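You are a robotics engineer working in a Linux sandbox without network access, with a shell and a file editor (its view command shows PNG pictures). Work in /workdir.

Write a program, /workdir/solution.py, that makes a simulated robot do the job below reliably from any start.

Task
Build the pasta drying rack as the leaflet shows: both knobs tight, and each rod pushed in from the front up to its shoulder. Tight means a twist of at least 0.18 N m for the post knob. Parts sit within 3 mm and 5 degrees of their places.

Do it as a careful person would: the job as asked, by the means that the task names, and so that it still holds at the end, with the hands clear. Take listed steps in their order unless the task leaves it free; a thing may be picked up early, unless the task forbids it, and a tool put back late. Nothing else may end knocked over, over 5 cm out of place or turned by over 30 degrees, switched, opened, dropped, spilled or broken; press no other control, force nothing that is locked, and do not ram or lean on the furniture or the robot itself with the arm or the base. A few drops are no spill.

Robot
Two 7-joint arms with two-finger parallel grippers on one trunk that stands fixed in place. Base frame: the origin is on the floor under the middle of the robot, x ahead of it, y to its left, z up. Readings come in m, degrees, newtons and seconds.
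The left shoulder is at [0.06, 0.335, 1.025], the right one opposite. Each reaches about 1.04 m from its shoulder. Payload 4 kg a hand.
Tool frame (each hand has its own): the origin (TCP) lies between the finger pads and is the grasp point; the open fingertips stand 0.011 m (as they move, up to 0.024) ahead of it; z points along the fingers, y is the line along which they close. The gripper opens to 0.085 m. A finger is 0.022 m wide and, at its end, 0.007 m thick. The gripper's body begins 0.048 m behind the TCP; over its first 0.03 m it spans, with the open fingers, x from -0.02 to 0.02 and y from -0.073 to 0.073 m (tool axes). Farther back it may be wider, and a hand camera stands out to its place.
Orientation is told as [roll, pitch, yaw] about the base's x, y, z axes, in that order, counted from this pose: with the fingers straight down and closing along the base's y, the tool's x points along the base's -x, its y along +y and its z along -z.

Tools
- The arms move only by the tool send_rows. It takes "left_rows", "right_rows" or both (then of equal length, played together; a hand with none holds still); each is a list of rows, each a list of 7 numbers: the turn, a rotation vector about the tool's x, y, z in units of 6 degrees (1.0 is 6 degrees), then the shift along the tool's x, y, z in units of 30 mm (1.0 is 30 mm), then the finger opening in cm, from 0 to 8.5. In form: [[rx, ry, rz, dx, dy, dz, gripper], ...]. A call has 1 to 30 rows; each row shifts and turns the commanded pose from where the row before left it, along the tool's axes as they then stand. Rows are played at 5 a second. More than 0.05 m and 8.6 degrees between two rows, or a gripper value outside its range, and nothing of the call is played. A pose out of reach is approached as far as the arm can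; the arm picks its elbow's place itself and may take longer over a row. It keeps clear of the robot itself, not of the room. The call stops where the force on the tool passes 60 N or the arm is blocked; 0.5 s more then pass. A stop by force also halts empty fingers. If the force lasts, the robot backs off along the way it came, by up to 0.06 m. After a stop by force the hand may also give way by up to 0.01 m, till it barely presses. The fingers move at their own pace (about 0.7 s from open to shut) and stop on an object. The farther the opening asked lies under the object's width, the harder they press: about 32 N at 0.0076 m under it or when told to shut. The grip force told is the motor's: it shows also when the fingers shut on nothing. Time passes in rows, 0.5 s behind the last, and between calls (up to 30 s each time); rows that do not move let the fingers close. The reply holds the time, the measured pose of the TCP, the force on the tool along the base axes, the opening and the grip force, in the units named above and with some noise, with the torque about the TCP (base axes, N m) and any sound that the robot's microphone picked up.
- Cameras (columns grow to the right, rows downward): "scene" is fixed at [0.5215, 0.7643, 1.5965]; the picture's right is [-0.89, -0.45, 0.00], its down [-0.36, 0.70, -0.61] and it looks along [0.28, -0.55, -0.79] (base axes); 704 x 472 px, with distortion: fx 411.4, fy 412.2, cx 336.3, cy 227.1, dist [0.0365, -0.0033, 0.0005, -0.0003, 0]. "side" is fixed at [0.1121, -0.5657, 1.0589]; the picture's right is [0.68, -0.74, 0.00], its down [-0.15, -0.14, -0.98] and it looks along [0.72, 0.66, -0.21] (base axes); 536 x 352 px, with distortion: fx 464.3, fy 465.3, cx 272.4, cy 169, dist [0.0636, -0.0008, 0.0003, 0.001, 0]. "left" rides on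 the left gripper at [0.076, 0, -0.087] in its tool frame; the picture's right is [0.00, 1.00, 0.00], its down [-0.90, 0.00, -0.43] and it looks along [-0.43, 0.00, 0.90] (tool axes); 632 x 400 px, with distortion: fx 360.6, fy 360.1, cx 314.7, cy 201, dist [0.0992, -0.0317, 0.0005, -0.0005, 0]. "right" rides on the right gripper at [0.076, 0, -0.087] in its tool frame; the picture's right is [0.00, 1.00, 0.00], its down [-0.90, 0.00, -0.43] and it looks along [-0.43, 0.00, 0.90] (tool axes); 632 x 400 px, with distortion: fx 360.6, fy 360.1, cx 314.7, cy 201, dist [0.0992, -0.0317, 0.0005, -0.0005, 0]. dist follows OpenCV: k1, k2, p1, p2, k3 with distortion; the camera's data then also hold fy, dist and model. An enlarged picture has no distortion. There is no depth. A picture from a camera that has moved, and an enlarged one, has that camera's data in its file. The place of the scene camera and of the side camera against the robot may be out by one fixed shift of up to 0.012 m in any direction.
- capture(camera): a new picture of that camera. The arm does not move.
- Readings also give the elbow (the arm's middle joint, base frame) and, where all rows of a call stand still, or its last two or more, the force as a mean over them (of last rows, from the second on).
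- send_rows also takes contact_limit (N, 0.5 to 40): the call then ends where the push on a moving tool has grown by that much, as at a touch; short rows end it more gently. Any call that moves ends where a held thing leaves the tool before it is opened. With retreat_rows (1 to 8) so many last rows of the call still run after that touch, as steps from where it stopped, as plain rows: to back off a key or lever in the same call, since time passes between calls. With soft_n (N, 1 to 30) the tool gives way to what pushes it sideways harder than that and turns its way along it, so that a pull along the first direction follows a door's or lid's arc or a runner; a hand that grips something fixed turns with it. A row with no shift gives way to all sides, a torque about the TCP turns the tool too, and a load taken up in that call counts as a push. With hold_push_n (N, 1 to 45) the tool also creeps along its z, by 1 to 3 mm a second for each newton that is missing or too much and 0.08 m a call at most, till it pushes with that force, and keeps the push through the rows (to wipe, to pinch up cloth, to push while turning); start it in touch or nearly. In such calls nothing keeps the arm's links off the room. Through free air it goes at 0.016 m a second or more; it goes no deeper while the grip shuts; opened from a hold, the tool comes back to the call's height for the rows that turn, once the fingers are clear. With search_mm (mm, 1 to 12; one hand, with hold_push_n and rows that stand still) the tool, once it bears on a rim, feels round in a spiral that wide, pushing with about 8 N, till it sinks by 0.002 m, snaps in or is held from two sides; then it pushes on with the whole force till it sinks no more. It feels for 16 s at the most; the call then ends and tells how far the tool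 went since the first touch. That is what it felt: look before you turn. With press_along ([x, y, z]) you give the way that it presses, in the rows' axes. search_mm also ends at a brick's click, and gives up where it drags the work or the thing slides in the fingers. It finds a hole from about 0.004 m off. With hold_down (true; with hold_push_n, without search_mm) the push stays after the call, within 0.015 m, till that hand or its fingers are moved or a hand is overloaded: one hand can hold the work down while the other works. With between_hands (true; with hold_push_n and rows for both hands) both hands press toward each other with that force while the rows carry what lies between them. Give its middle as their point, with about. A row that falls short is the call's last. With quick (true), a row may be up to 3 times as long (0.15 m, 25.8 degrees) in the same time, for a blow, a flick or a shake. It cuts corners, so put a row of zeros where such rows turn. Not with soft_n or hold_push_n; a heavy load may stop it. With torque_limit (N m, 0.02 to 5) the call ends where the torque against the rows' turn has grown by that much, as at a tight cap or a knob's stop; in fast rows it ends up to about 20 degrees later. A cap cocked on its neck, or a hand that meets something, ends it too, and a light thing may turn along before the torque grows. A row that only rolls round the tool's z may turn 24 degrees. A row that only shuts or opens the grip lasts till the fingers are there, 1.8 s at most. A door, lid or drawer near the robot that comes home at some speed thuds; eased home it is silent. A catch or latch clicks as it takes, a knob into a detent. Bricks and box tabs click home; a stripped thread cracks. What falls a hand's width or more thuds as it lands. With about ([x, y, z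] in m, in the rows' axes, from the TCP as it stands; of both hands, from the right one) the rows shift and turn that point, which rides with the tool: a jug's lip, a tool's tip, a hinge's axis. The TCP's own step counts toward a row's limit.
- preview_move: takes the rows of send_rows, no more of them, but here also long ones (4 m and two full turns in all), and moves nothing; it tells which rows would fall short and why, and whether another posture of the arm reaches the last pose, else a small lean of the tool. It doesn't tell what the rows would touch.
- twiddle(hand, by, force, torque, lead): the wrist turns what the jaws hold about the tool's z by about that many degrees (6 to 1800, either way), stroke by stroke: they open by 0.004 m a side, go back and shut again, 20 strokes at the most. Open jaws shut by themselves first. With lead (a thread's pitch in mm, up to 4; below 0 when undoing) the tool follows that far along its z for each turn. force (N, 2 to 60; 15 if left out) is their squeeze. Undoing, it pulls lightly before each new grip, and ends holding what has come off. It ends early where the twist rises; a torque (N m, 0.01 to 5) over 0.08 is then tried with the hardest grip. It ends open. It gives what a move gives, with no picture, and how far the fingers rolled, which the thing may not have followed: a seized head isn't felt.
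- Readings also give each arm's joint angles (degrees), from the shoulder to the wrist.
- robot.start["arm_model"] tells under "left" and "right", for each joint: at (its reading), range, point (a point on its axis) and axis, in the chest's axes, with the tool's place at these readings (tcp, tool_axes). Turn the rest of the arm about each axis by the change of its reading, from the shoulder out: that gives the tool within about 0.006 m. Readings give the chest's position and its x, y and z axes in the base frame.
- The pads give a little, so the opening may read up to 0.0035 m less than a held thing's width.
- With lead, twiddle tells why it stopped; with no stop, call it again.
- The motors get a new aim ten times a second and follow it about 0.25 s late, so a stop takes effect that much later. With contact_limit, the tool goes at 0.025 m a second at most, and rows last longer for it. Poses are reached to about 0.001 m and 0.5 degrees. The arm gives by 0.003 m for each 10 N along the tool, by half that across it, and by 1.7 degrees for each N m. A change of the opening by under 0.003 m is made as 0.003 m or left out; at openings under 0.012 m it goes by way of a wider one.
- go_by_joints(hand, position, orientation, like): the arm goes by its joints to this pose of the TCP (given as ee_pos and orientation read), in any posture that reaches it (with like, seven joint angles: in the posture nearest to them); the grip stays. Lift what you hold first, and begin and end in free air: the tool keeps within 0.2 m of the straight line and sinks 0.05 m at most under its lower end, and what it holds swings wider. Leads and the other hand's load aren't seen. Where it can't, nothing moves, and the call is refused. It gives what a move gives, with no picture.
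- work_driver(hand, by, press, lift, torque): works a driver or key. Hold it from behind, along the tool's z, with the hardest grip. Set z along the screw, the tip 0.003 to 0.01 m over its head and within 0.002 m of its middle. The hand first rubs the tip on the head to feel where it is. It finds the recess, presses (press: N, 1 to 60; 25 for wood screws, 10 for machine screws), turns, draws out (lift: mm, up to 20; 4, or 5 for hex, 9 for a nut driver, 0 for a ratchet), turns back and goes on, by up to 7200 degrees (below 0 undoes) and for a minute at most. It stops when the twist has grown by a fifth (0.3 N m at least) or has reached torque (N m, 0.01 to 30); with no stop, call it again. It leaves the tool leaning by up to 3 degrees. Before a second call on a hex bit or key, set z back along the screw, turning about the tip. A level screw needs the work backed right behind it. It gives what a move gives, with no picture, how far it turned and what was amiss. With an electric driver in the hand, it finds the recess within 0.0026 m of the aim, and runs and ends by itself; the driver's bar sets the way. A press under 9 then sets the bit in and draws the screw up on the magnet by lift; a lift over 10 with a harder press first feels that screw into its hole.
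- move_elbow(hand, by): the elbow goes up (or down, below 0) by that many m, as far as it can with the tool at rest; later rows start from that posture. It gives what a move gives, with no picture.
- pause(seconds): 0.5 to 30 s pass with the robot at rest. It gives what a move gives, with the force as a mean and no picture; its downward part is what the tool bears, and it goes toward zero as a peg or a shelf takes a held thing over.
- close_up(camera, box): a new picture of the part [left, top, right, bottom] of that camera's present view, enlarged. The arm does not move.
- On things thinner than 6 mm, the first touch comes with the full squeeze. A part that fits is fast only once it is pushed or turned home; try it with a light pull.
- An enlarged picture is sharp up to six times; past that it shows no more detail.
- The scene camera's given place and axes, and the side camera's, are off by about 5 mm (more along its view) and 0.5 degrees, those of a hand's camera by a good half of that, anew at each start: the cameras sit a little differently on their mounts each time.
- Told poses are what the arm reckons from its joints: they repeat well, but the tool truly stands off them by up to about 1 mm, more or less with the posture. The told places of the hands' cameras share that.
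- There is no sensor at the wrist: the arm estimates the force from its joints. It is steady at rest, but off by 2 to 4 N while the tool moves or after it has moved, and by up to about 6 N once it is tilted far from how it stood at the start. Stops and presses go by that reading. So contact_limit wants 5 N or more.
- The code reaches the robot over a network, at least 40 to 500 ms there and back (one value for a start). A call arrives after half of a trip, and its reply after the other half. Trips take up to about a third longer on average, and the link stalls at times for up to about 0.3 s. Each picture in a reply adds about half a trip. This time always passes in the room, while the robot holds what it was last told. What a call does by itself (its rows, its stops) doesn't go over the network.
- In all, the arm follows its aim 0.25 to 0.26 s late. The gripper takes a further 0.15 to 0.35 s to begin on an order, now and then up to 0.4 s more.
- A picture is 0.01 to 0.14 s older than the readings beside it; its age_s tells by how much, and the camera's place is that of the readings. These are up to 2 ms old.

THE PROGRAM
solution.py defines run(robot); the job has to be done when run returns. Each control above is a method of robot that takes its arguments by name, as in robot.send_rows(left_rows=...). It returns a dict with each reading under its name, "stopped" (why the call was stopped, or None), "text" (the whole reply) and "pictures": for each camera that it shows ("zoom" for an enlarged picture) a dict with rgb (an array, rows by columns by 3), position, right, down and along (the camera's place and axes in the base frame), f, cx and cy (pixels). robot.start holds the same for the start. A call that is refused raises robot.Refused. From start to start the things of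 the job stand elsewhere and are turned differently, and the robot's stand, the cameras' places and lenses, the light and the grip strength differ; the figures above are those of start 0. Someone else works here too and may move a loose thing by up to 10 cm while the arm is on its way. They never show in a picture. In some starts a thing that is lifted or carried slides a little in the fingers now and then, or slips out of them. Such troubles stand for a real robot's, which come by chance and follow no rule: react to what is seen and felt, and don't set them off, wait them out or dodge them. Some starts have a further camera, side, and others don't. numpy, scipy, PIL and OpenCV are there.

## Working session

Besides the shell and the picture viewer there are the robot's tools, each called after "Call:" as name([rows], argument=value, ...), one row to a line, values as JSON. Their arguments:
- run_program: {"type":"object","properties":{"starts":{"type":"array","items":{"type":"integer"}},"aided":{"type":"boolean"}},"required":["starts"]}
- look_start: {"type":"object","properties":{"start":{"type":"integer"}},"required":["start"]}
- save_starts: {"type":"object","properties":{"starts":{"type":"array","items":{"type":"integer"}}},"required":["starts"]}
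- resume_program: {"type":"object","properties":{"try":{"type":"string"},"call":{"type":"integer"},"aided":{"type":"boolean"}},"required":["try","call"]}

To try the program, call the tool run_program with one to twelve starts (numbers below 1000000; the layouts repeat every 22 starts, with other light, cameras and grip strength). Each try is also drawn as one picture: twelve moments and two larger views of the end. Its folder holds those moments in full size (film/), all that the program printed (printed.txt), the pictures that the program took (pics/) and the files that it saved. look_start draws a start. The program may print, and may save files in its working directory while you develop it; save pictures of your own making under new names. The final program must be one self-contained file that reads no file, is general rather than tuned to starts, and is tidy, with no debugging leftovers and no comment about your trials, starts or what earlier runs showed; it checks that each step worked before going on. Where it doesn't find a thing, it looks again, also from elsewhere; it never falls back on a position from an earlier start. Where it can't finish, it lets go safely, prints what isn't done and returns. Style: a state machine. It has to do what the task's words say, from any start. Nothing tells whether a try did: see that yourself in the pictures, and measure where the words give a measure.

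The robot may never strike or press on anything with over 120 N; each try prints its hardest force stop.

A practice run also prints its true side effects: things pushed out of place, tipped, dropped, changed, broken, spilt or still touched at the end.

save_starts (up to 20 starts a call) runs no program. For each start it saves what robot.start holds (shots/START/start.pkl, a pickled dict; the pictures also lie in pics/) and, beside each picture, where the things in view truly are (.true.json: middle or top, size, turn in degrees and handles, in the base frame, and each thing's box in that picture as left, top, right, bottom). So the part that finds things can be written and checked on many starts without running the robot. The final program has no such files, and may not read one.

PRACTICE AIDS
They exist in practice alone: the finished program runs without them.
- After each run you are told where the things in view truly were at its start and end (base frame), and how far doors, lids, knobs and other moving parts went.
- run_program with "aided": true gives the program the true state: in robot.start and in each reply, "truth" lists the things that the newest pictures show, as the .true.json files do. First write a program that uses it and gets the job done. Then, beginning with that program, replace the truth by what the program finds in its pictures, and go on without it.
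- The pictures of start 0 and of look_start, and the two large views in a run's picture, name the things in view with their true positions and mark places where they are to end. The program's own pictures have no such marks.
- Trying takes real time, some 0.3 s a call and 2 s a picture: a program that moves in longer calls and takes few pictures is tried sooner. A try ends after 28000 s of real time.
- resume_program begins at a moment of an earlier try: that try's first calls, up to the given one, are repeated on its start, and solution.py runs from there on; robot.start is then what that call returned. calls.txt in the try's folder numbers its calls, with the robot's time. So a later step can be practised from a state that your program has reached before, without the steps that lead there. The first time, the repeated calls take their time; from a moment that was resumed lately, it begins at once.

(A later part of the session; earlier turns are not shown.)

```bash
cd /workdir && cat src/d_vision.py src/e_table.py
```

```text
# ---------------------------------------------------------------- seeing

# Tint of each material against the table top, as log(red / green) and log(blue / green),
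# the spread of both, and the range of its log brightness against the table top.
MATERIALS = {
    "table": ((0.0, 0.0), (0.12, 0.10), (-1.5, 1.0)),
    "marble": ((0.27, -0.22), (0.09, 0.09), (-0.8, 2.0)),
    "steel": ((0.23, -0.18), (0.10, 0.10), (-1.0, 2.0)),
    "beech": ((0.43, -0.49), (0.13, 0.12), (-0.8, 2.0)),
    "oak": ((0.58, -0.56), (0.15, 0.11), (-1.0, 2.0)),
    "walnut": ((0.62, -0.45), (0.16, 0.14), (-2.5, -0.2)),
    "red": ((1.30, -0.22), (0.33, 0.18), (-2.5, 1.0)),
    "green": ((-0.25, -0.48), (0.22, 0.16), (-2.5, 1.0)),
}


class View:
    """A picture of a hand camera, with the camera's place and what the arms hide in it."""

    def __init__(self, picture, arm, arm_balls):
        self.rgb = np.asarray(picture["rgb"], np.float32)
        self.size = np.array(self.rgb.shape[1::-1])
        self.focal = np.array([picture["f"], picture.get("fy", picture["f"])])
        self.centre = np.array([picture["cx"], picture["cy"]])
        self.distortion = np.array(picture.get("dist", [0] * 5), float)
        axes = Rotation.from_matrix(np.column_stack([picture[key] for key in ("right", "down", "along")]))
        self.arm, self.told, self.nudge = arm, pose(picture["position"], axes.as_matrix()), np.zeros(6)
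        logs = np.log(cv2.GaussianBlur(self.rgb, (0, 0), 0.8) + 4)
        self.tint = np.dstack([logs[..., 0] - logs[..., 1], logs[..., 2] - logs[..., 1], logs[..., 1]])
        blue = (self.tint[..., 1] - self.tint[..., 0] > 0.25) & (self.tint[..., 1] > 0) & (self.tint[..., 2] > 3.8)
        if blue.mean() > 0.03:
            arm.table_tint = np.median(self.tint[blue], axis=0)
        self.tint -= arm.table_tint
        self.maps = {}
        self.arm_range = self.range_to(*arm_balls)

    @property
    def pose(self):
        return self.told @ small_move(self.arm.mount + self.nudge)

    def range_to(self, centres, radii):
        """For every fourth pixel, how far away the nearest of the balls is."""
        pixels = np.dstack(np.meshgrid(*(np.arange(1.5, n, 4) for n in self.size)))
        flat = cv2.undistortPoints(((pixels - self.centre) / self.focal).reshape(-1, 1, 2), np.eye(3), self.distortion)
        rays = unit(np.c_[flat[:, 0], np.ones(len(flat))]).astype(np.float32)
        centres, radii = carry(inv(self.pose), centres), np.maximum(radii, 7 * MM)
        ahead = (centres[:, 2] > 0) & (norm(centres, axis=1) > radii + 12 * MM)
        along = rays @ centres[ahead].T.astype(np.float32)
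        inside = along ** 2 + (radii ** 2 - dot(centres, centres))[ahead].astype(np.float32)
        return np.where(inside > 0, along, np.inf).min(axis=1).reshape(pixels.shape[:2])

    def likeness(self, colour):
        """For each pixel, from 0 to 1, how much it looks like the material."""
        if colour not in self.maps:
            tint, spread, (darkest, lightest) = MATERIALS[colour]
            off = np.sum(((self.tint[..., :2] - tint) / spread) ** 2, axis=-1)
            off += ((self.tint[..., 2] - np.clip(self.tint[..., 2], darkest, lightest)) / 0.15) ** 2
            self.maps[colour] = (1 / (1 + (off / 2.2) ** 3)).astype(np.float32)
        return self.maps[colour]

    def project(self, points):
        local = carry(inv(self.pose), points)
        flat = np.clip(local[..., :2] / np.maximum(local[..., 2:], MM), -1.3, 1.3)
        k1, k2, p1, p2, k3 = self.distortion
        r2 = dot(flat, flat)[..., None]
        flat = flat * (1 + r2 * (k1 + r2 * (k2 + r2 * k3)) + 2 * (flat @ (p2, p1))[..., None]) + r2 * (p2, p1)
        return flat * self.focal + self.centre

    def shows(self, points, parts=()):
        """Which of the points are in the picture, hidden neither by an arm nor by one of the parts."""
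        pixels, eye = self.project(points), self.pose[:3, 3]
        shown = np.all((pixels > 3) & (pixels < self.size - 4), axis=-1)
        column, row = (pixels[shown] // 4).astype(int).T
        shown[shown] = norm(points[shown] - eye, axis=-1) < self.arm_range[row, column]
        return shown & in_sight(eye, points, parts)


def in_sight(eye, points, parts):
    clear = np.ones(len(points), bool)
    for part in parts:
        back = inv(part.pose)
        local_eye, local = carry(back, eye), carry(back, points)
        for solid in part.shape.solids:
            clear &= solid.entry(local_eye, local) > 1
    return clear


def sample(image, pixels):
    return cv2.remap(image, pixels.astype(np.float32), None, cv2.INTER_LINEAR, borderMode=cv2.BORDER_REPLICATE)


class Contour:
    """The outline that a part should show in a view, and where the picture has it."""

    def __init__(self, view, part, others):
        eye = view.pose[:3, 3]
        local_eye = carry(inv(part.pose), eye)
        pieces = part.shape.solids + part.shape.holes
        outlines = [piece.outline(local_eye) for piece in pieces]
        colours = np.repeat([piece.colour for piece in pieces], [len(outline[0]) for outline in outlines])
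        points, ways, outward = (np.concatenate(column) for column in zip(*outlines))
        beside = points + outward * norm(points - local_eye, axis=1, keepdims=True) * 2 / view.focal[0]
        keep = view.shows(carry(part.pose, beside), [other for other in others if other is not part])
        for solid in part.shape.solids:
            keep &= (colours == "hole") | (solid.entry(local_eye, beside) > np.where(colours == solid.colour, 9, 1))
        self.view, self.part, self.points, self.colours = view, part, points[keep], colours[keep]
        here, ahead, aside = (self.pixels(step[keep] * MM) for step in (0 * ways, ways, outward))
        self.normals = unit(ahead - here)[:, ::-1] * (1, -1)
        self.normals *= np.sign(dot(self.normals, aside - here))[:, None]
        self.found, self.quality = here, np.zeros(len(here))

    def pixels(self, step=0):
        return self.view.project(carry(self.part.pose, self.points + step))

    def misses(self):
        return dot(self.normals, self.found - self.pixels())

    def slopes(self):
        """How the outline moves, in pixels, with the part's pose and with the camera's."""
        camera, points = self.view.pose, carry(self.part.pose, self.points)
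        local = carry(inv(camera), points)
        pull = np.c_[self.normals, -dot(self.normals, local[:, :2]) / local[:, 2]] * self.view.focal[0] / local[:, 2:]
        base = pull @ camera[:3, :3].T
        return np.c_[base, np.cross(points - self.part.pose[:3, 3], base)], -np.c_[pull, np.cross(local, pull)]

    def search(self, spread):
        """Looks across the outline for the edge of each point's material, as far as the pose may be out."""
        here = self.pixels()
        reach = np.clip(2.5 * norm(self.slopes()[0] * spread, axis=1), 2.5, 45)[:, None]
        steps = np.arange(-int(reach.max()) - 4, int(reach.max()) + 5)
        line = here[:, None] + steps[:, None] * self.normals[:, None]
        lines = [line + k * (self.normals[:, ::-1] * (1, -1))[:, None] for k in (-1, 0, 1)]
        rgb = np.mean([sample(self.view.rgb, pixels) for pixels in lines], axis=0)
        inner, outer, change = rgb[:, :-4], rgb[:, 4:], (rgb[:, 3:-1] - rgb[:, 1:-3]) / 2
        shading = dot(change, unit(inner))
        strength = np.sqrt(np.maximum(dot(change, change) - 0.94 * shading ** 2, 0))
        plausible = np.zeros_like(strength)
        for colour in set(self.colours):
            rows = self.colours == colour
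            if colour == "hole":
                strength[rows] = np.maximum(shading[rows], 0) * 0.4
                plausible[rows] = np.clip(3 * (1 - inner[rows].sum(axis=2) / (outer[rows].sum(axis=2) + 1)), 0, 1)
            else:
                like = sample(self.view.likeness(colour), line[rows])
                plausible[rows] = like[:, :-4] * (1 - 0.7 * like[:, 4:])
        before, at, after = strength[:, :-2], strength[:, 1:-1], strength[:, 2:]
        quality = plausible[:, 1:-1] * at ** 2 / (at ** 2 + 16) * (at >= np.maximum(before, after))
        offsets = steps[3:-3] + np.clip((after - before) / (4 * at - 2 * (before + after) + 1e-6), -0.5, 0.5)
        quality *= np.abs(offsets) < reach
        best = np.arange(len(here)), np.argmax(quality * np.exp(-(offsets / reach) ** 2), axis=1)
        self.found, self.quality = here + offsets[best][:, None] * self.normals, quality[best]

    def support(self):
        """For each point, from 0 to 1, how well the picture bears it out."""
        return np.minimum(self.quality * 4, 1) * np.exp(-(self.misses() / 1.5) ** 2)


def leeway(level, height, tilt, heading):
    """How far a pose may be out: in mm level and in height, in degrees of tilt and of heading."""
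    return np.r_[np.array([level, level, height]) * MM, np.radians([tilt, tilt, heading])]


ARM_LEEWAY = leeway(0.7, 0.7, 0.1, 0.1)
MOUNT_LEEWAY = leeway(3, 4, 0.4, 0.4)


def fit(views, leeways, others, mounts=False):
    """Moves the parts, the keys of leeways, till their outlines agree with the views.

    Each view is nudged too, so parts seen together come out right against each other.
    With mounts, the cameras' seats on the hands are measured as well.
    Returns for each part the share of its outline that the pictures bear out.
    """
    parts = list(leeways)
    arms = list(dict.fromkeys(view.arm for view in views)) if mounts else []
    slots = {item: np.arange(6) + 6 * k for k, item in enumerate(parts + views + arms)}
    stiffness = np.concatenate([*leeways.values()] + [ARM_LEEWAY] * len(views) + [MOUNT_LEEWAY] * len(arms)) ** -2.0
    first = [part.pose for part in parts]
    for narrowing in (1, 0.6, 0.3, 0.12, 0, 0):
        contours = [Contour(view, part, others) for view in views for part in parts]
        contours = [contour for contour in contours if len(contour.points) > 3]
        for contour in contours:
            contour.search((leeways[contour.part] + (MOUNT_LEEWAY if mounts else ARM_LEEWAY)) * narrowing)
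        for easing in (1, 0.5, 0.25):
            offsets = ([difference(part.pose, old) for part, old in zip(parts, first)]
                       + [view.nudge for view in views] + [arm.mount for arm in arms])
            matrix, vector = np.diag(stiffness), -stiffness * np.concatenate(offsets)
            for contour in contours:
                by_part, by_camera = contour.slopes()
                items = [contour.part, contour.view] + [contour.view.arm] * mounts
                columns = np.concatenate([slots[item] for item in items])
                slopes, misses = np.hstack([by_part] + [by_camera] * (len(items) - 1)), contour.misses()
                scale = 0.7 + norm(by_part * leeways[contour.part], axis=1) * narrowing * easing
                weighted = slopes.T * contour.quality / (1 + (misses / scale) ** 2) / scale
                matrix[np.ix_(columns, columns)] += weighted @ slopes
                vector[columns] += weighted @ misses
            step = np.linalg.solve(matrix, vector)
            for part in parts:
                part.pose = moved(part.pose, step[slots[part]])
            for view in views:
                view.nudge = view.nudge + step[slots[view]]
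            for arm in arms:
                arm.mount = arm.mount + step[slots[arm]]
    support = {part: np.concatenate([c.support() for c in contours if c.part is part] + [np.zeros(5)])
               for part in parts}
    return {part: values.mean() for part, values in support.items()}


class Chart:
    """The views laid together as seen from above."""

    CORNER, EXTENT = np.array([0.2, -1.0]), np.array([1.15, 2.05])

    def __init__(self, views, standing=(), cell=3 * MM):
        self.views, self.standing, self.cell = views, standing, cell
        self.grid = self.CORNER + cell * np.dstack(np.indices((self.EXTENT / cell).astype(int)))

    def layers(self, colours, height):
        """For each view the likeness to the colours in a level plane, and where it shows that plane."""
        points = np.dstack([self.grid, np.full(self.grid.shape[:2], height)])
        for view in self.views:
            shown = view.shows(points.reshape(-1, 3), self.standing).reshape(points.shape[:2])
            pixels = view.project(points)
            yield np.array([sample(view.likeness(colour), pixels) * shown for colour in colours]), shown

    def mean(self, colours, height):
        total = count = 0
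        for likeness, shown in self.layers(colours, height):
            total, count = total + likeness, count + shown
        return (total / np.maximum(count, 1)).astype(np.float32), count

    def sharpest(self, colour, heights):
        """The height at which the views agree best on where the colour is."""
        def agreement(height):
            (likeness,), count = self.mean([colour], height)
            return np.sum(likeness ** 2 * (count > 1) * count) / (np.sum(likeness * (count > 1) * count) + 1)
        return max(heights, key=agreement)

    def stencil(self, shape, frame, colours):
        """For each colour, the weights that pick out the shape lying in that pose."""
        radius = int(norm(carry(frame, shape.corners)[:, :2], axis=1).max() / self.cell) + 8
        masks = np.zeros((len(colours), 2 * radius + 1, 2 * radius + 1), np.float32)
        for solid in shape.solids:
            corners = (carry(frame, solid.corners)[:, 1::-1] / self.cell + radius) * 16
            cv2.fillConvexPoly(masks[colours.index(solid.colour)], cv2.convexHull(corners.astype(np.int32)), 1, shift=4)
        away = ndimage.distance_transform_edt(masks.sum(axis=0) == 0) * self.cell
        border = (away > 4 * MM) & (away < 14 * MM)
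        masks /= masks.sum(axis=(1, 2), keepdims=True)
        masks[0] -= border / border.sum()
        masks[1:] *= 0.3
        return masks

    def guesses(self, shape, level, region, most):
        """Spots in the region where the shape may lie on a top of that height, the likeliest first."""
        colours = list(dict.fromkeys(solid.colour for solid in shape.solids))
        stance = shape.stances[0]
        layers, _ = self.mean(colours, level + 0.6 * carry(stance, shape.corners)[:, 2].max())
        headings = np.arange(0, 1 if shape is KNOB else 360 if len(colours) > 1 else 180, 4)
        score, heading = np.zeros(layers.shape[1:]), np.zeros(layers.shape[1:])
        for angle in headings:
            masks = self.stencil(shape, turn(Z, angle) @ stance, colours)
            match = sum(cv2.filter2D(layer, -1, mask) for layer, mask in zip(layers, masks))
            score, heading = np.maximum(score, match), np.where(match > score, angle, heading)
        score, result = score * region, []
        while len(result) < most and score.max() > 0.25:
            cell = np.unravel_index(score.argmax(), score.shape)
            spot = pose(np.r_[self.grid[cell], level]) @ turn(Z, heading[cell])
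            result.append(spot)
            corners = (carry(spot @ stance, shape.corners)[:, :2] - self.CORNER)[:, ::-1] / self.cell
            hull = cv2.convexHull(corners.round().astype(np.int32))
            cv2.fillConvexPoly(score, hull, 0)
            cv2.polylines(score, [hull], True, 0, 3)
        return result
# ---------------------------------------------------------------- what is on the table

SEEN = 0.55                                     # share of an outline that has to be borne out
LYING_LEEWAY = leeway(4, 1.5, 0.5, 2)
FOUND_LEEWAY = leeway(4, 6, 2, 2)


class Table:
    """The table top, the parts on it, and where other things stand."""

    def __init__(self, height):
        self.height, self.parts = height, []
        self.inside = self.room = None          # charts of the distance to the edge and to other things

    def every(self, shape, fitted=None):
        return [part for part in self.parts if part.shape is shape and fitted in (None, part.fitted)]

    def find_top(self, views):
        """The table top's rough height, from the wooden parts on it, and its outline."""
        self.height = Chart(views, cell=8 * MM).sharpest("beech", np.arange(0.6, 0.92, 0.01)) - 18 * MM
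        chart = Chart(views)
        (blue,), _ = chart.mean(["table"], self.height)
        labels, count = ndimage.label(ndimage.binary_opening(blue > 0.5, iterations=3))
        if not count:
            raise Trouble("the table top is not in view")
        cells = np.argwhere(labels.T == np.bincount(labels[labels > 0]).argmax()).astype(np.int32)
        top = cv2.fillConvexPoly(np.zeros(blue.shape, np.uint8), cv2.convexHull(cells), 1)
        self.inside = (ndimage.distance_transform_edt(top) - ndimage.distance_transform_edt(1 - top)) * chart.cell

    def find_room(self, views):
        """Whatever hides the table top in every view and is no part is taken for a tall thing."""
        chart = Chart(views)
        free = np.any([blue > 0.3 for (blue,), _ in chart.layers(["table"], self.height)], axis=0)
        points = np.dstack([chart.grid, np.full(free.shape, self.height + 10 * MM)])
        for part in self.parts:
            free |= part.distance(points) < 15 * MM
        free[:np.argwhere(self.inside > 20 * MM)[:, 0].min()] = True
        self.room = ndimage.distance_transform_edt(~ndimage.binary_opening(~free, np.ones((21, 21)))) * chart.cell

    @staticmethod
    def read(chart, points):
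        cells = ((points[..., :2] - Chart.CORNER) / Chart.EXTENT * chart.shape).astype(int)
        return chart[tuple(np.moveaxis(np.clip(cells, 0, np.array(chart.shape) - 1), -1, 0))]

    def clearance(self, centres, radii, but=()):
        """For each set of balls, the least gap to the table top, the parts and the tall things."""
        gaps = centres[..., 2] - self.height
        if self.room is not None:
            gaps = np.minimum(gaps, self.read(self.room, centres))
        low, high = centres.reshape(-1, 3).min(axis=0) - 0.1, centres.reshape(-1, 3).max(axis=0) + 0.1
        for part in self.parts:
            corners = carry(part.pose, part.shape.corners)
            if part not in but and np.all(corners.max(axis=0) > low) and np.all(corners.min(axis=0) < high):
                gaps = np.minimum(gaps, part.distance(centres))
        return (gaps - radii).min(axis=-1)

    def candidates(self, views, shape, level):
        """Parts of that shape that the views bear out, the best first."""
        chart = Chart(views, [part for part in self.parts if part.fitted])
        found = []
        for spot in chart.guesses(shape, level, self.inside > -10 * MM, shape.count + 3):
            frames = [spot @ turn(Z, heading) @ stance for stance in shape.stances
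                      for heading in (range(0, 360, 30) if shape is KNOB and abs(stance[2, 2]) < 0.5
                                      else (0, 180) if shape is POST else (0,))]
            for frame in frames:
                part = Part(shape, frame)
                nudges = [view.nudge for view in views]
                found.append((fit(views, {part: FOUND_LEEWAY}, chart.standing)[part], part))
                for view, nudge in zip(views, nudges):
                    view.nudge = nudge
        return [part for support, part in sorted(found, key=lambda pair: -pair[0]) if support > SEEN]

    def missing(self):
        return [shape for shape in SHAPES if len(self.every(shape)) < shape.count]

    def find_missing(self, views, raised=(0,)):
        """Looks for the missing parts on the table top, or that many mm above it."""
        for shape in self.missing():
            for lift in dict.fromkeys((17,) * (shape is ROD) + raised):
                if shape in self.missing():
                    for part in self.candidates(views, shape, self.height + lift * MM):
                        if shape in self.missing() and not self.taken(part):
                            self.parts.append(part)

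    def taken(self, part):
        """Whether a known part is already where this one would be."""
        line = carry(part.pose, part.shape.balls[:, :3])
        for other in self.parts:
            if REST not in (part.shape, other.shape):
                levelled = line + np.clip(other.middle[2] - line[:, 2:], -12 * MM, 12 * MM) * Z
                if np.mean(other.distance(levelled) < 3 * MM) > 0.35:
                    return True
        return False

    def calibrate(self, views):
        """Measures the cameras' mounts and the table top's height on the parts."""
        for _ in range(2):
            fit(views, {part: FOUND_LEEWAY for part in self.parts}, self.parts, mounts=True)
        self.height = carry(self.every(FOOT)[0].pose, FOOT.corners)[:4, 2].mean()
```

```bash
cd /workdir && cat src/f_motion.py src/g_seats.py
```

```text
# ---------------------------------------------------------------- moving

FINGERS_DOWN = np.diag([-1.0, 1.0, -1.0])

# One of several tool paths that were offered to an arm, with its postures along it.
Way = namedtuple("Way", "cost index path postures")


def gap_between(balls, others):
    """For each set of balls, the least gap to the other balls."""
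    (centres, radii), (other_centres, other_radii) = balls, others
    other_centres = other_centres.reshape(-1, 3)
    squares = dot(centres, centres)[..., None] + dot(other_centres, other_centres) - 2 * centres @ other_centres.T
    gaps = np.sqrt(np.maximum(squares, 0)) - np.resize(other_radii, len(other_centres))
    return (gaps.min(axis=-1) - radii).min(axis=-1)


def backed(tool, distance):
    return tool @ pose(-distance * Z)


class Arm:
    """One arm with its gripper and camera. Both arms share the dict of readings."""

    def __init__(self, name, robot, readings, table):
        self.name, self.robot, self.readings, self.table = name, robot, readings, table
        chest = pose(readings["chest position"], np.transpose(readings["chest axes"]))
        self.linkage = Linkage(readings["arm_model"][name], chest)
        self.other = None
        self.aim, self.opening = self.tool, min(self.gap, WIDE_OPEN)     # as last commanded
        self.load = self.grip = None                                     # the held part, and its pose in the tool
        self.mount, self.table_tint = np.zeros(6), np.zeros(3)           # of the camera
        self.parking = leaning(self.linkage.shoulder + (0.44, 0.14 * self.linkage.side, 0.09), 0, 15)

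    @property
    def tool(self):
        axes = Rotation.from_euler("xyz", self.readings[self.name + "_orientation"], degrees=True).as_matrix()
        return pose(self.readings[self.name + "_ee_pos"], axes @ FINGERS_DOWN)

    @property
    def posture(self):
        return np.array(self.readings[self.name + "_joint angles"], float)

    @property
    def gap(self):
        return self.readings[self.name + "_finger_gap"]

    def body(self, opening=None):
        """The balls of the hand and its load in the tool frame."""
        balls = hand_balls(self.gap if opening is None else opening)
        if self.load:
            load = self.load.shape.balls
            balls = np.vstack([balls, np.c_[carry(self.grip, load[:, :3]), load[:, 3]]])
        return balls

    def balls(self, body=None):
        """The balls of the arm as it stands."""
        centres, radii = self.linkage.balls(self.posture, self.body() if body is None else body)
        return centres[0] + (self.tool - self.linkage.forward(self.posture)[0])[:3, 3], radii

    # -- single calls

    def call(self, control, **arguments):
        try:
            reply = getattr(self.robot, control)(**arguments)
        except self.robot.Refused as refusal:
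            raise Trouble(f"{control} was refused: {refusal}") from None
        self.readings.update(reply)
        for arm in (self, self.other):
            if arm.load and arm.gap < 4 * MM:
                lost, arm.load, arm.aim = arm.load, None, arm.tool
                self.table.parts.remove(lost)
                raise Trouble(f"the {lost.shape.name} has slipped out of the {arm.name} hand")
            if arm.load:
                arm.load.pose = arm.tool @ arm.grip
        return reply

    def play(self, rows, end, **guards):
        """Sends rows that lead to the pose end. Tells whether the tool got there."""
        for first in range(0, len(rows), 30):
            reply = self.call("send_rows", **{self.name + "_rows": rows[first:first + 30]}, **guards)
            if reply["stopped"] or "out of reach" in reply["text"] or "search_mm" in guards:
                self.aim = self.tool
                return False
        self.aim = end
        return True

    def row(self, step=np.eye(4)):
        degrees = Rotation.from_matrix(step[:3, :3]).as_rotvec(degrees=True)
        return np.r_[degrees / 6, step[:3, 3] / 0.03, self.opening * 100].tolist()

    def slide(self, *targets, pace=20 * MM, degrees=7.6, **guards):
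        """Moves the tool in straight lines, at most pace and degrees to a row."""
        rows, last = [], self.aim
        for target in targets:
            start, (distance, angle) = last, apart(target, last)
            count = int(max(distance / pace, angle / degrees)) + 1
            for share in np.arange(1, count + 1) / count:
                following = moved(start, share * difference(target, start))
                rows.append(self.row(inv(last) @ following))
                last = following
        return self.play(rows, last, **guards)

    def feel(self, target, limit=8):
        """Moves slowly, and stops at a touch."""
        return self.slide(target, pace=5 * MM, contact_limit=limit)

    def creep(self, target, point):
        """Like feel, but makes up for how far a point of the tool frame lags behind its aim."""
        return self.feel(pose(carry(self.aim, point) - carry(self.tool, point)) @ target)

    def fingers(self, opening):
        if opening != self.opening:
            self.opening = opening
            self.play([self.row()], self.aim)

    def hold(self, part):
        self.load, self.grip = part, inv(self.tool) @ part.pose

    def let_go(self, opening):
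        self.load = None
        self.fingers(opening)

    def picture(self):
        arms = [arm.balls(hand_balls(arm.gap)) for arm in (self, self.other)]
        picture = self.call("capture", camera=self.name)["pictures"][self.name]
        return View(picture, self, [np.concatenate(column) for column in zip(*arms)])

    # -- planning

    def ways(self, paths, body, costs=0.0, but=(), margin=1.5 * MM, avoid=None, haste=0.0):
        """Yields, the easiest first, the tool paths that the arm can follow without touching anything."""
        paths = np.asarray(paths)
        lowest = (paths[..., 2, :3] @ body[:, :3].T + paths[..., 2, 3:] - body[:, 3]).min(axis=(1, 2))
        span = norm(paths[..., :3, 3] - self.linkage.lengths[2] * paths[..., :3, 2] - self.linkage.shoulder, axis=-1)
        hopeful = np.flatnonzero((lowest > self.table.height) & (span.max(axis=1) < self.linkage.lengths[:2].sum()))
        postures, strain = self.linkage.follow(paths[hopeful])
        strain += np.broadcast_to(costs, len(paths))[hopeful, None]
        strain += haste * np.abs(postures[:, 0] - self.posture).max(axis=-1) / 100
        for k in np.argsort(strain.min(axis=1)):
            for s in np.argsort(strain[k])[[0, 4]]:
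                if np.isfinite(strain[k, s]):
                    balls = self.linkage.balls(postures[k, :, s], body)
                    if self.table.clearance(*balls, but).min() > margin and (
                            avoid is None or gap_between(balls, avoid).min() > margin + 5 * MM):
                        yield Way(strain[k, s], hopeful[k], paths[hopeful[k]], postures[k, :, s])
                        break

    def best_way(self, *arguments, **options):
        return next(self.ways(*arguments, **options), None)

    def easiest(self, tool, near):
        """The posture for a tool pose that is easiest and not far from another one, or None."""
        postures = self.linkage.postures(tool)
        costs = self.linkage.strain(postures) + np.abs(postures - near).max(axis=-1) / 400
        return postures[costs.argmin()] if np.isfinite(costs.min()) else None

    def room(self, postures, offsets=0.0):
        """For each posture the gap to the nearest thing. A load has to stay over the table."""
        centres, radii = self.linkage.balls(postures, self.body())
        centres = centres + offsets
        gaps = np.minimum(self.table.clearance(centres, radii, [self.load]),
                          gap_between((centres, radii), self.other.balls()))
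        gaps = np.minimum(gaps, (centres[:, :-5, 0] - radii[:-5]).min(axis=1) - self.linkage.shoulder[0])
        if self.load:
            middles = self.linkage.forward(postures)[0] @ self.grip @ np.r_[self.load.shape.middle, 1]
            gaps = np.minimum(gaps, np.maximum(0.02 + self.table.read(self.table.inside, middles) / 8, 5 * MM))
        return gaps

    def route(self, goal):
        """Postures through which the arm gets to the goal posture, clear of everything; None if there are none."""
        start, nodes = self.posture, []
        slack = (self.tool - self.linkage.forward(start)[0])[:3, 3]
        for end in (start, goal, (start + goal) / 2):
            tool = self.linkage.forward(end)[0]
            nodes += [self.easiest(pose((ahead, 0, up)) @ tool, end)
                      for ahead in (0, -0.09, 0.06) for up in (0.06, 0.16, 0.3)]
        nodes = [start, goal] + [node for node in nodes + [self.easiest(self.parking, start)] if node is not None]
        margins = np.full(len(nodes), 20 * MM)
        margins[:2] = np.minimum(margins[:2], np.r_[self.room([start], slack), self.room([goal])] - 3 * MM)
        queue, reached = [(0.0, 0.0, [0])], set()
        while queue:
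            _, length, chain = heapq.heappop(queue)
            if chain[-1] in reached:
                continue
            if len(chain) > 1:
                a, b = chain[-2:]
                shares = np.linspace(0, 1, int(np.abs(nodes[b] - nodes[a]).max() / 2.5) + 3)[:, None]
                gaps = self.room(nodes[a] + shares * (nodes[b] - nodes[a]), ((1 - shares) * slack * (a == 0))[:, None])
                if np.any(gaps < np.interp(shares[:, 0], (0, 1), margins[[a, b]])):
                    continue
            if chain[-1] == 1:
                return [nodes[k] for k in chain]
            reached.add(chain[-1])
            for k in set(range(len(nodes))) - reached:
                longer = length + norm(nodes[k] - nodes[chain[-1]]) + 20
                heapq.heappush(queue, (longer + norm(nodes[k] - goal), longer, chain + [k]))
        return None

    def legs(self, start, end):
        """The ends of the legs of a move by the joints, each so short that the tool strays little."""
        line = np.linspace(start, end, 9)
        points = self.linkage.forward(line)[0][:, :3, 3]
        stray = norm(points - np.linspace(points[0], points[-1], 9), axis=1).max()
        if stray < 0.1 and points[:, 2].min() > points[[0, -1], 2].min() - 0.02:
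            return [end]
        return self.legs(start, line[4]) + self.legs(line[4], end)

    # -- whole moves

    def travel(self, tool, posture=None):
        """Goes to a tool pose by the joints, round whatever is in the way."""
        posture = self.easiest(tool, self.posture) if posture is None else posture
        if posture is None:
            raise Trouble(f"the {self.name} arm does not reach that far")
        route = self.route(posture)
        if route is None and not self.other.load and self.other.park():
            route = self.route(posture)
        if route is None:
            raise Trouble(f"the {self.name} arm finds no free way")
        legs = [leg for start, end in zip(route, route[1:]) for leg in self.legs(start, end)]
        for leg in legs:
            target = self.linkage.forward(leg)[0]
            axes = target[:3, :3] @ FINGERS_DOWN
            yaw, pitch = np.arctan2(axes[1, 0], axes[0, 0]), np.arctan2(-axes[2, 0], norm(axes[:2, 0]))
            rolled = (rotations(2, yaw) @ rotations(1, pitch)).T @ axes
            reply = self.call("go_by_joints", hand=self.name, position=target[:3, 3].tolist(), like=leg.tolist(),
                              orientation=np.degrees([np.arctan2(rolled[2, 1], rolled[1, 1]), pitch, yaw]).tolist())
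            self.aim = self.tool
            if reply["stopped"]:
                raise Trouble(f"the {self.name} arm was stopped on its way: {reply['stopped']}")

    def park(self):
        """Goes out of the way. Tells whether it had to move."""
        if apart(self.tool, self.parking)[0] < 0.01:
            return False
        self.travel(self.parking)
        return True

    def begin(self, way):
        """Goes to the start of a way, after the other arm, if idle, has made room for all of it."""
        if not self.other.load and gap_between(self.sweep(way), self.other.balls()).min() < 25 * MM:
            self.other.park()
        self.travel(way.path[0], way.postures[0])

    def sweep(self, way):
        return self.linkage.balls(way.postures, self.body())

    def look_at(self, points, subjects, distance, elevation, count=1, avoid=None, unlike=()):
        """Pictures, from different sides, in which nothing but the subjects hides the points."""
        points = np.atleast_2d(points)
        grid = np.array(list(itertools.product(range(-135, 136, 15), (10, 22, 35, 50, 65, 80, 95), (1, 1.3, 1.7),
                                               (0, -50, 50))))
        cameras = np.tile(np.eye(4), (len(grid), 1, 1))
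        angles = grid[:, [0, 1, 3]] + (0, 90, -90)
        cameras[:, :3, :3] = Rotation.from_euler("ZYZ", angles, degrees=True).as_matrix()
        sights = cameras[:, :3, 2]
        cameras[:, :3, 3] = points.mean(axis=0) - distance * grid[:, 2:3] * (sights - 0.12 * cameras[:, :3, 1])
        local = (points - cameras[:, None, :3, 3]) @ cameras[:, :3, :3]
        framed = np.all(np.abs(local[..., :2] / local[..., 2:] + (0, 0.14)) < (0.72, 0.33), axis=(1, 2))
        costs = ((grid[:, 1] - elevation) / 30) ** 2 + 2 * (grid[:, 2] - 1) + np.abs(grid[:, 3]) / 200 + 3 * ~framed
        blockers = [part for part in self.table.parts if part not in subjects]
        centres, radii = self.other.balls(hand_balls(self.other.gap))
        views = list(unlike)
        for _ in range(count):
            alike = sum(5 * np.clip(sights @ view.pose[:3, 2], 0, 1) ** 4 for view in views)
            for way in self.ways((cameras @ inv(CAMERA))[:, None], hand_balls(WIDE_OPEN), costs + alike, haste=0.5,
                                 margin=25 * MM, avoid=self.other.balls() if avoid is None else avoid):
                eye = cameras[way.index, :3, 3]
                rays = np.linspace(points, eye, 30)[3:].reshape(1, -1, 3), np.zeros(1)
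                if gap_between(rays, (centres, radii))[0] > 6 * MM and in_sight(eye, points, blockers).mean() > 0.6:
                    self.travel(way.path[0], way.postures[0])
                    self.fingers(WIDE_OPEN)
                    views.append(self.picture())
                    break
        return views[len(unlike):]
# ---------------------------------------------------------------- the places of the parts

HOVER = 12 * MM                                 # gap at which a part is lined up with its place
HELD_LEEWAY = leeway(5, 5, 2.5, 2.5)
FITTED_LEEWAY = {FOOT: leeway(2.5, 1, 0.15, 0.7), POST: leeway(2, 2, 1, 3), BEAM: leeway(3, 2, 1, 1),
                 KNOB: leeway(2, 3, 1, 1), ROD: leeway(3, 2, 1, 1)}


class Seat:
    """The place of one part in the rack, and the way into it."""

    shape = depth = None                        # depth: how far the part goes in
    out = Z                                     # the way out, in the part's frame
    leads = np.zeros((1, 3))                    # the points of the part that go in first
    viewing = 0.22, 30                          # distance and elevation from which to watch
    tolerance = 2.5 * MM, 4.5

    def __init__(self, name, foot, under=(), spot=0):
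        self.name, self.foot, self.under, self.spot = name, foot, under, spot * MM
        self.part, self.done = None, False

    def bases(self):
        """The parts that take this one."""
        return [seat.part for seat in self.under] or [self.foot]

    def place(self):
        raise NotImplementedError

    def short_of(self, home, distance):
        """The pose home, drawn out by that much."""
        return pose(distance * self.place()[:3, :3] @ self.out) @ home

    def courses(self):
        """The part's possible ways in, each a list of poses, and what speaks against each."""
        homes = self.place() @ self.shape.symmetries
        steps = np.linspace(self.depth + HOVER + 30 * MM, 0, 4)
        return np.stack([self.short_of(homes, step) for step in steps], axis=1), np.zeros(len(homes))

    def way(self, arm, tool_in_part, opening, part, **options):
        """The best way in, and away again, for an arm that holds the part like this."""
        courses, costs = self.courses()
        paths = courses @ tool_in_part
        paths = np.concatenate([paths, backed(paths[:, -1:], 20 * MM), backed(paths[:, -1:], 50 * MM)], axis=1)
        return arm.best_way(paths, hand_balls(opening), costs, but=[part], **options)

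    def marks(self):
        """The points to watch while the part hovers."""
        return np.vstack([carry(self.short_of(self.place(), self.depth + gap), self.leads) for gap in (MM, HOVER)])

    def errors(self, part):
        """How far the part has still to go in, how far it is off the line, and by what angle."""
        place = self.place()
        frame, out = part.like(place), place[:3, :3] @ self.out
        offset = frame[:3, 3] - place[:3, 3]
        angle = apart(frame, place)[1] if self.shape is BEAM else np.degrees(norm(frame[:3, 2] - place[:3, 2]))
        return offset @ out, norm(np.cross(offset, out)), angle

    def is_home(self, part):
        short, aside, angle = self.errors(part)
        return max(abs(short), aside) < self.tolerance[0] and angle < self.tolerance[1]

    def enter(self, arm, tool_at):
        """Brings the part up to the mouth of its place. tool_at gives the tool's pose that far short of home."""
        lead = carry(arm.grip, self.leads).mean(axis=0)
        arm.feel(tool_at(self.depth + 7 * MM))
        for gap in (4, 2):
            arm.creep(tool_at(self.depth + gap * MM), lead)
        return lead


class PostSeat(Seat):
    shape, depth, leads = POST, TENON * MM, np.array([-TENON * MM * Z])

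    def place(self):
        return self.foot.pose @ pose(self.spot * Y)

    def drive(self, arm, tool_at, glance):
        lead = self.enter(arm, tool_at)
        arm.creep(tool_at(0), lead)
        if self.errors(arm.load)[0] > self.depth - 5 * MM:
            arm.play([arm.row()] * 3, None, hold_push_n=8, search_mm=3, press_along=(-arm.tool[2, :3]).tolist())
        if self.errors(arm.load)[0] > self.depth / 2:
            raise Trouble("the post stands on the rim of its socket")


class BeamSeat(Seat):
    shape, depth, out, viewing = BEAM, STUD * MM, X, (0.3, 30)
    leads = np.array([(-BEAM_HEIGHT / 2, 0, z) for z in POST_SPOTS]) * MM

    def place(self):
        """The beam's frame has x up, y to the back and z to the left."""
        tips = np.array([carry(post.pose, (POST_HEIGHT + STUD) * MM * Z) for post in self.bases()])
        left = unit((tips[0] - tips[1]) * (1, 1, 0))
        left *= np.sign(left @ self.foot.pose[:3, 1])
        middle = tips.mean(axis=0) - (STUD - BEAM_HEIGHT / 2) * MM * Z
        return pose(middle, np.column_stack([Z, np.cross(left, Z), left]))

    def drive(self, arm, tool_at, glance):
        lead = self.enter(arm, tool_at)
        arm.creep(tool_at(self.depth - 11 * MM), lead)
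        short, _, angle = glance()
        if short + np.radians(angle) * POST_SPOTS[0] * MM > self.depth - 4 * MM:
            raise Trouble("the beam is not on both studs")
        arm.feel(pose((self.errors(arm.load)[0] - MM) * -Z) @ arm.aim)


class KnobSeat(Seat):
    shape, depth, viewing = KNOB, (STUD - BEAM_HEIGHT) * MM, (0.2, 18)
    ARCS = (120, 90, 60, 40)                    # degrees of one stroke
    BORE = 3.5 * MM                             # the knob drops this far over the stud before its thread begins

    def place(self):
        return self.bases()[0].pose @ pose((POST_HEIGHT + BEAM_HEIGHT) * MM * Z)

    def courses(self):
        """Down onto the stud, and then through one clockwise stroke."""
        starts = pose(self.short_of(self.place(), self.depth / 2)[:3, 3]) @ self.shape.symmetries
        courses = [np.stack([pose(50 * MM * Z) @ starts] + [starts @ turn(Z, -a) for a in np.linspace(0, arc, 7)], 1)
                   for arc in self.ARCS]
        return np.concatenate(courses), np.repeat(150 / np.array(self.ARCS), len(starts))

    def drive(self, arm, tool_at, glance):
        lead = self.enter(arm, tool_at)
        arm.creep(tool_at(self.depth - self.BORE - 1.2 * MM), lead)
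        short, aside, angle = glance()
        if short > self.depth - 1.5 * MM or aside > 2.5 * MM or angle > 8:
            raise Trouble("the knob is not over the stud")


class RodSeat(Seat):
    shape, depth, out, leads, viewing = ROD, ROD_THIN * MM, -Z, np.array([ROD_THIN * MM * Z]), (0.24, 35)
    tolerance = 2 * MM, 4.5

    def place(self):
        return self.bases()[0].pose @ pose((0, -BEAM_WIDTH / 2 * MM, self.spot)) @ turn(X, -90)

    def marks(self):
        return carry(self.place(), np.outer((-2, -12, -70), Z) * MM)

    def drive(self, arm, tool_at, glance):
        """The rack tips under less force than the arm can feel, so the pictures must show the rod going in."""
        lead = self.enter(arm, tool_at)
        for short in (self.depth - 18 * MM, self.depth - 50 * MM, 30 * MM):
            if not arm.creep(tool_at(short), lead) or glance()[0] > short + 8 * MM:
                raise Trouble("the rod does not go into its hole")
        arm.feel(tool_at(-2.5 * MM))
        arm.slide(tool_at(-1 * MM))


def seats_of(foot):
    """The places in the leaflet's order. Of two posts or knobs, the farther one comes first."""
    spots = sorted(POST_SPOTS, key=lambda spot: -carry(foot.pose, spot * MM * Y)[:2] @ (1, -0.7))
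    sides = ["left" if spot > 0 else "right" for spot in spots]
    posts = [PostSeat(f"{side} post", foot, spot=spot) for side, spot in zip(sides, spots)]
    beam = BeamSeat("beam", foot, posts)
    knobs = [KnobSeat(f"{side} knob", foot, [post, beam]) for side, post in zip(sides, posts)]
    return posts + [beam] + knobs + [RodSeat(f"rod {k + 1}", foot, [beam], z) for k, z in enumerate(ROD_SPOTS)]
```

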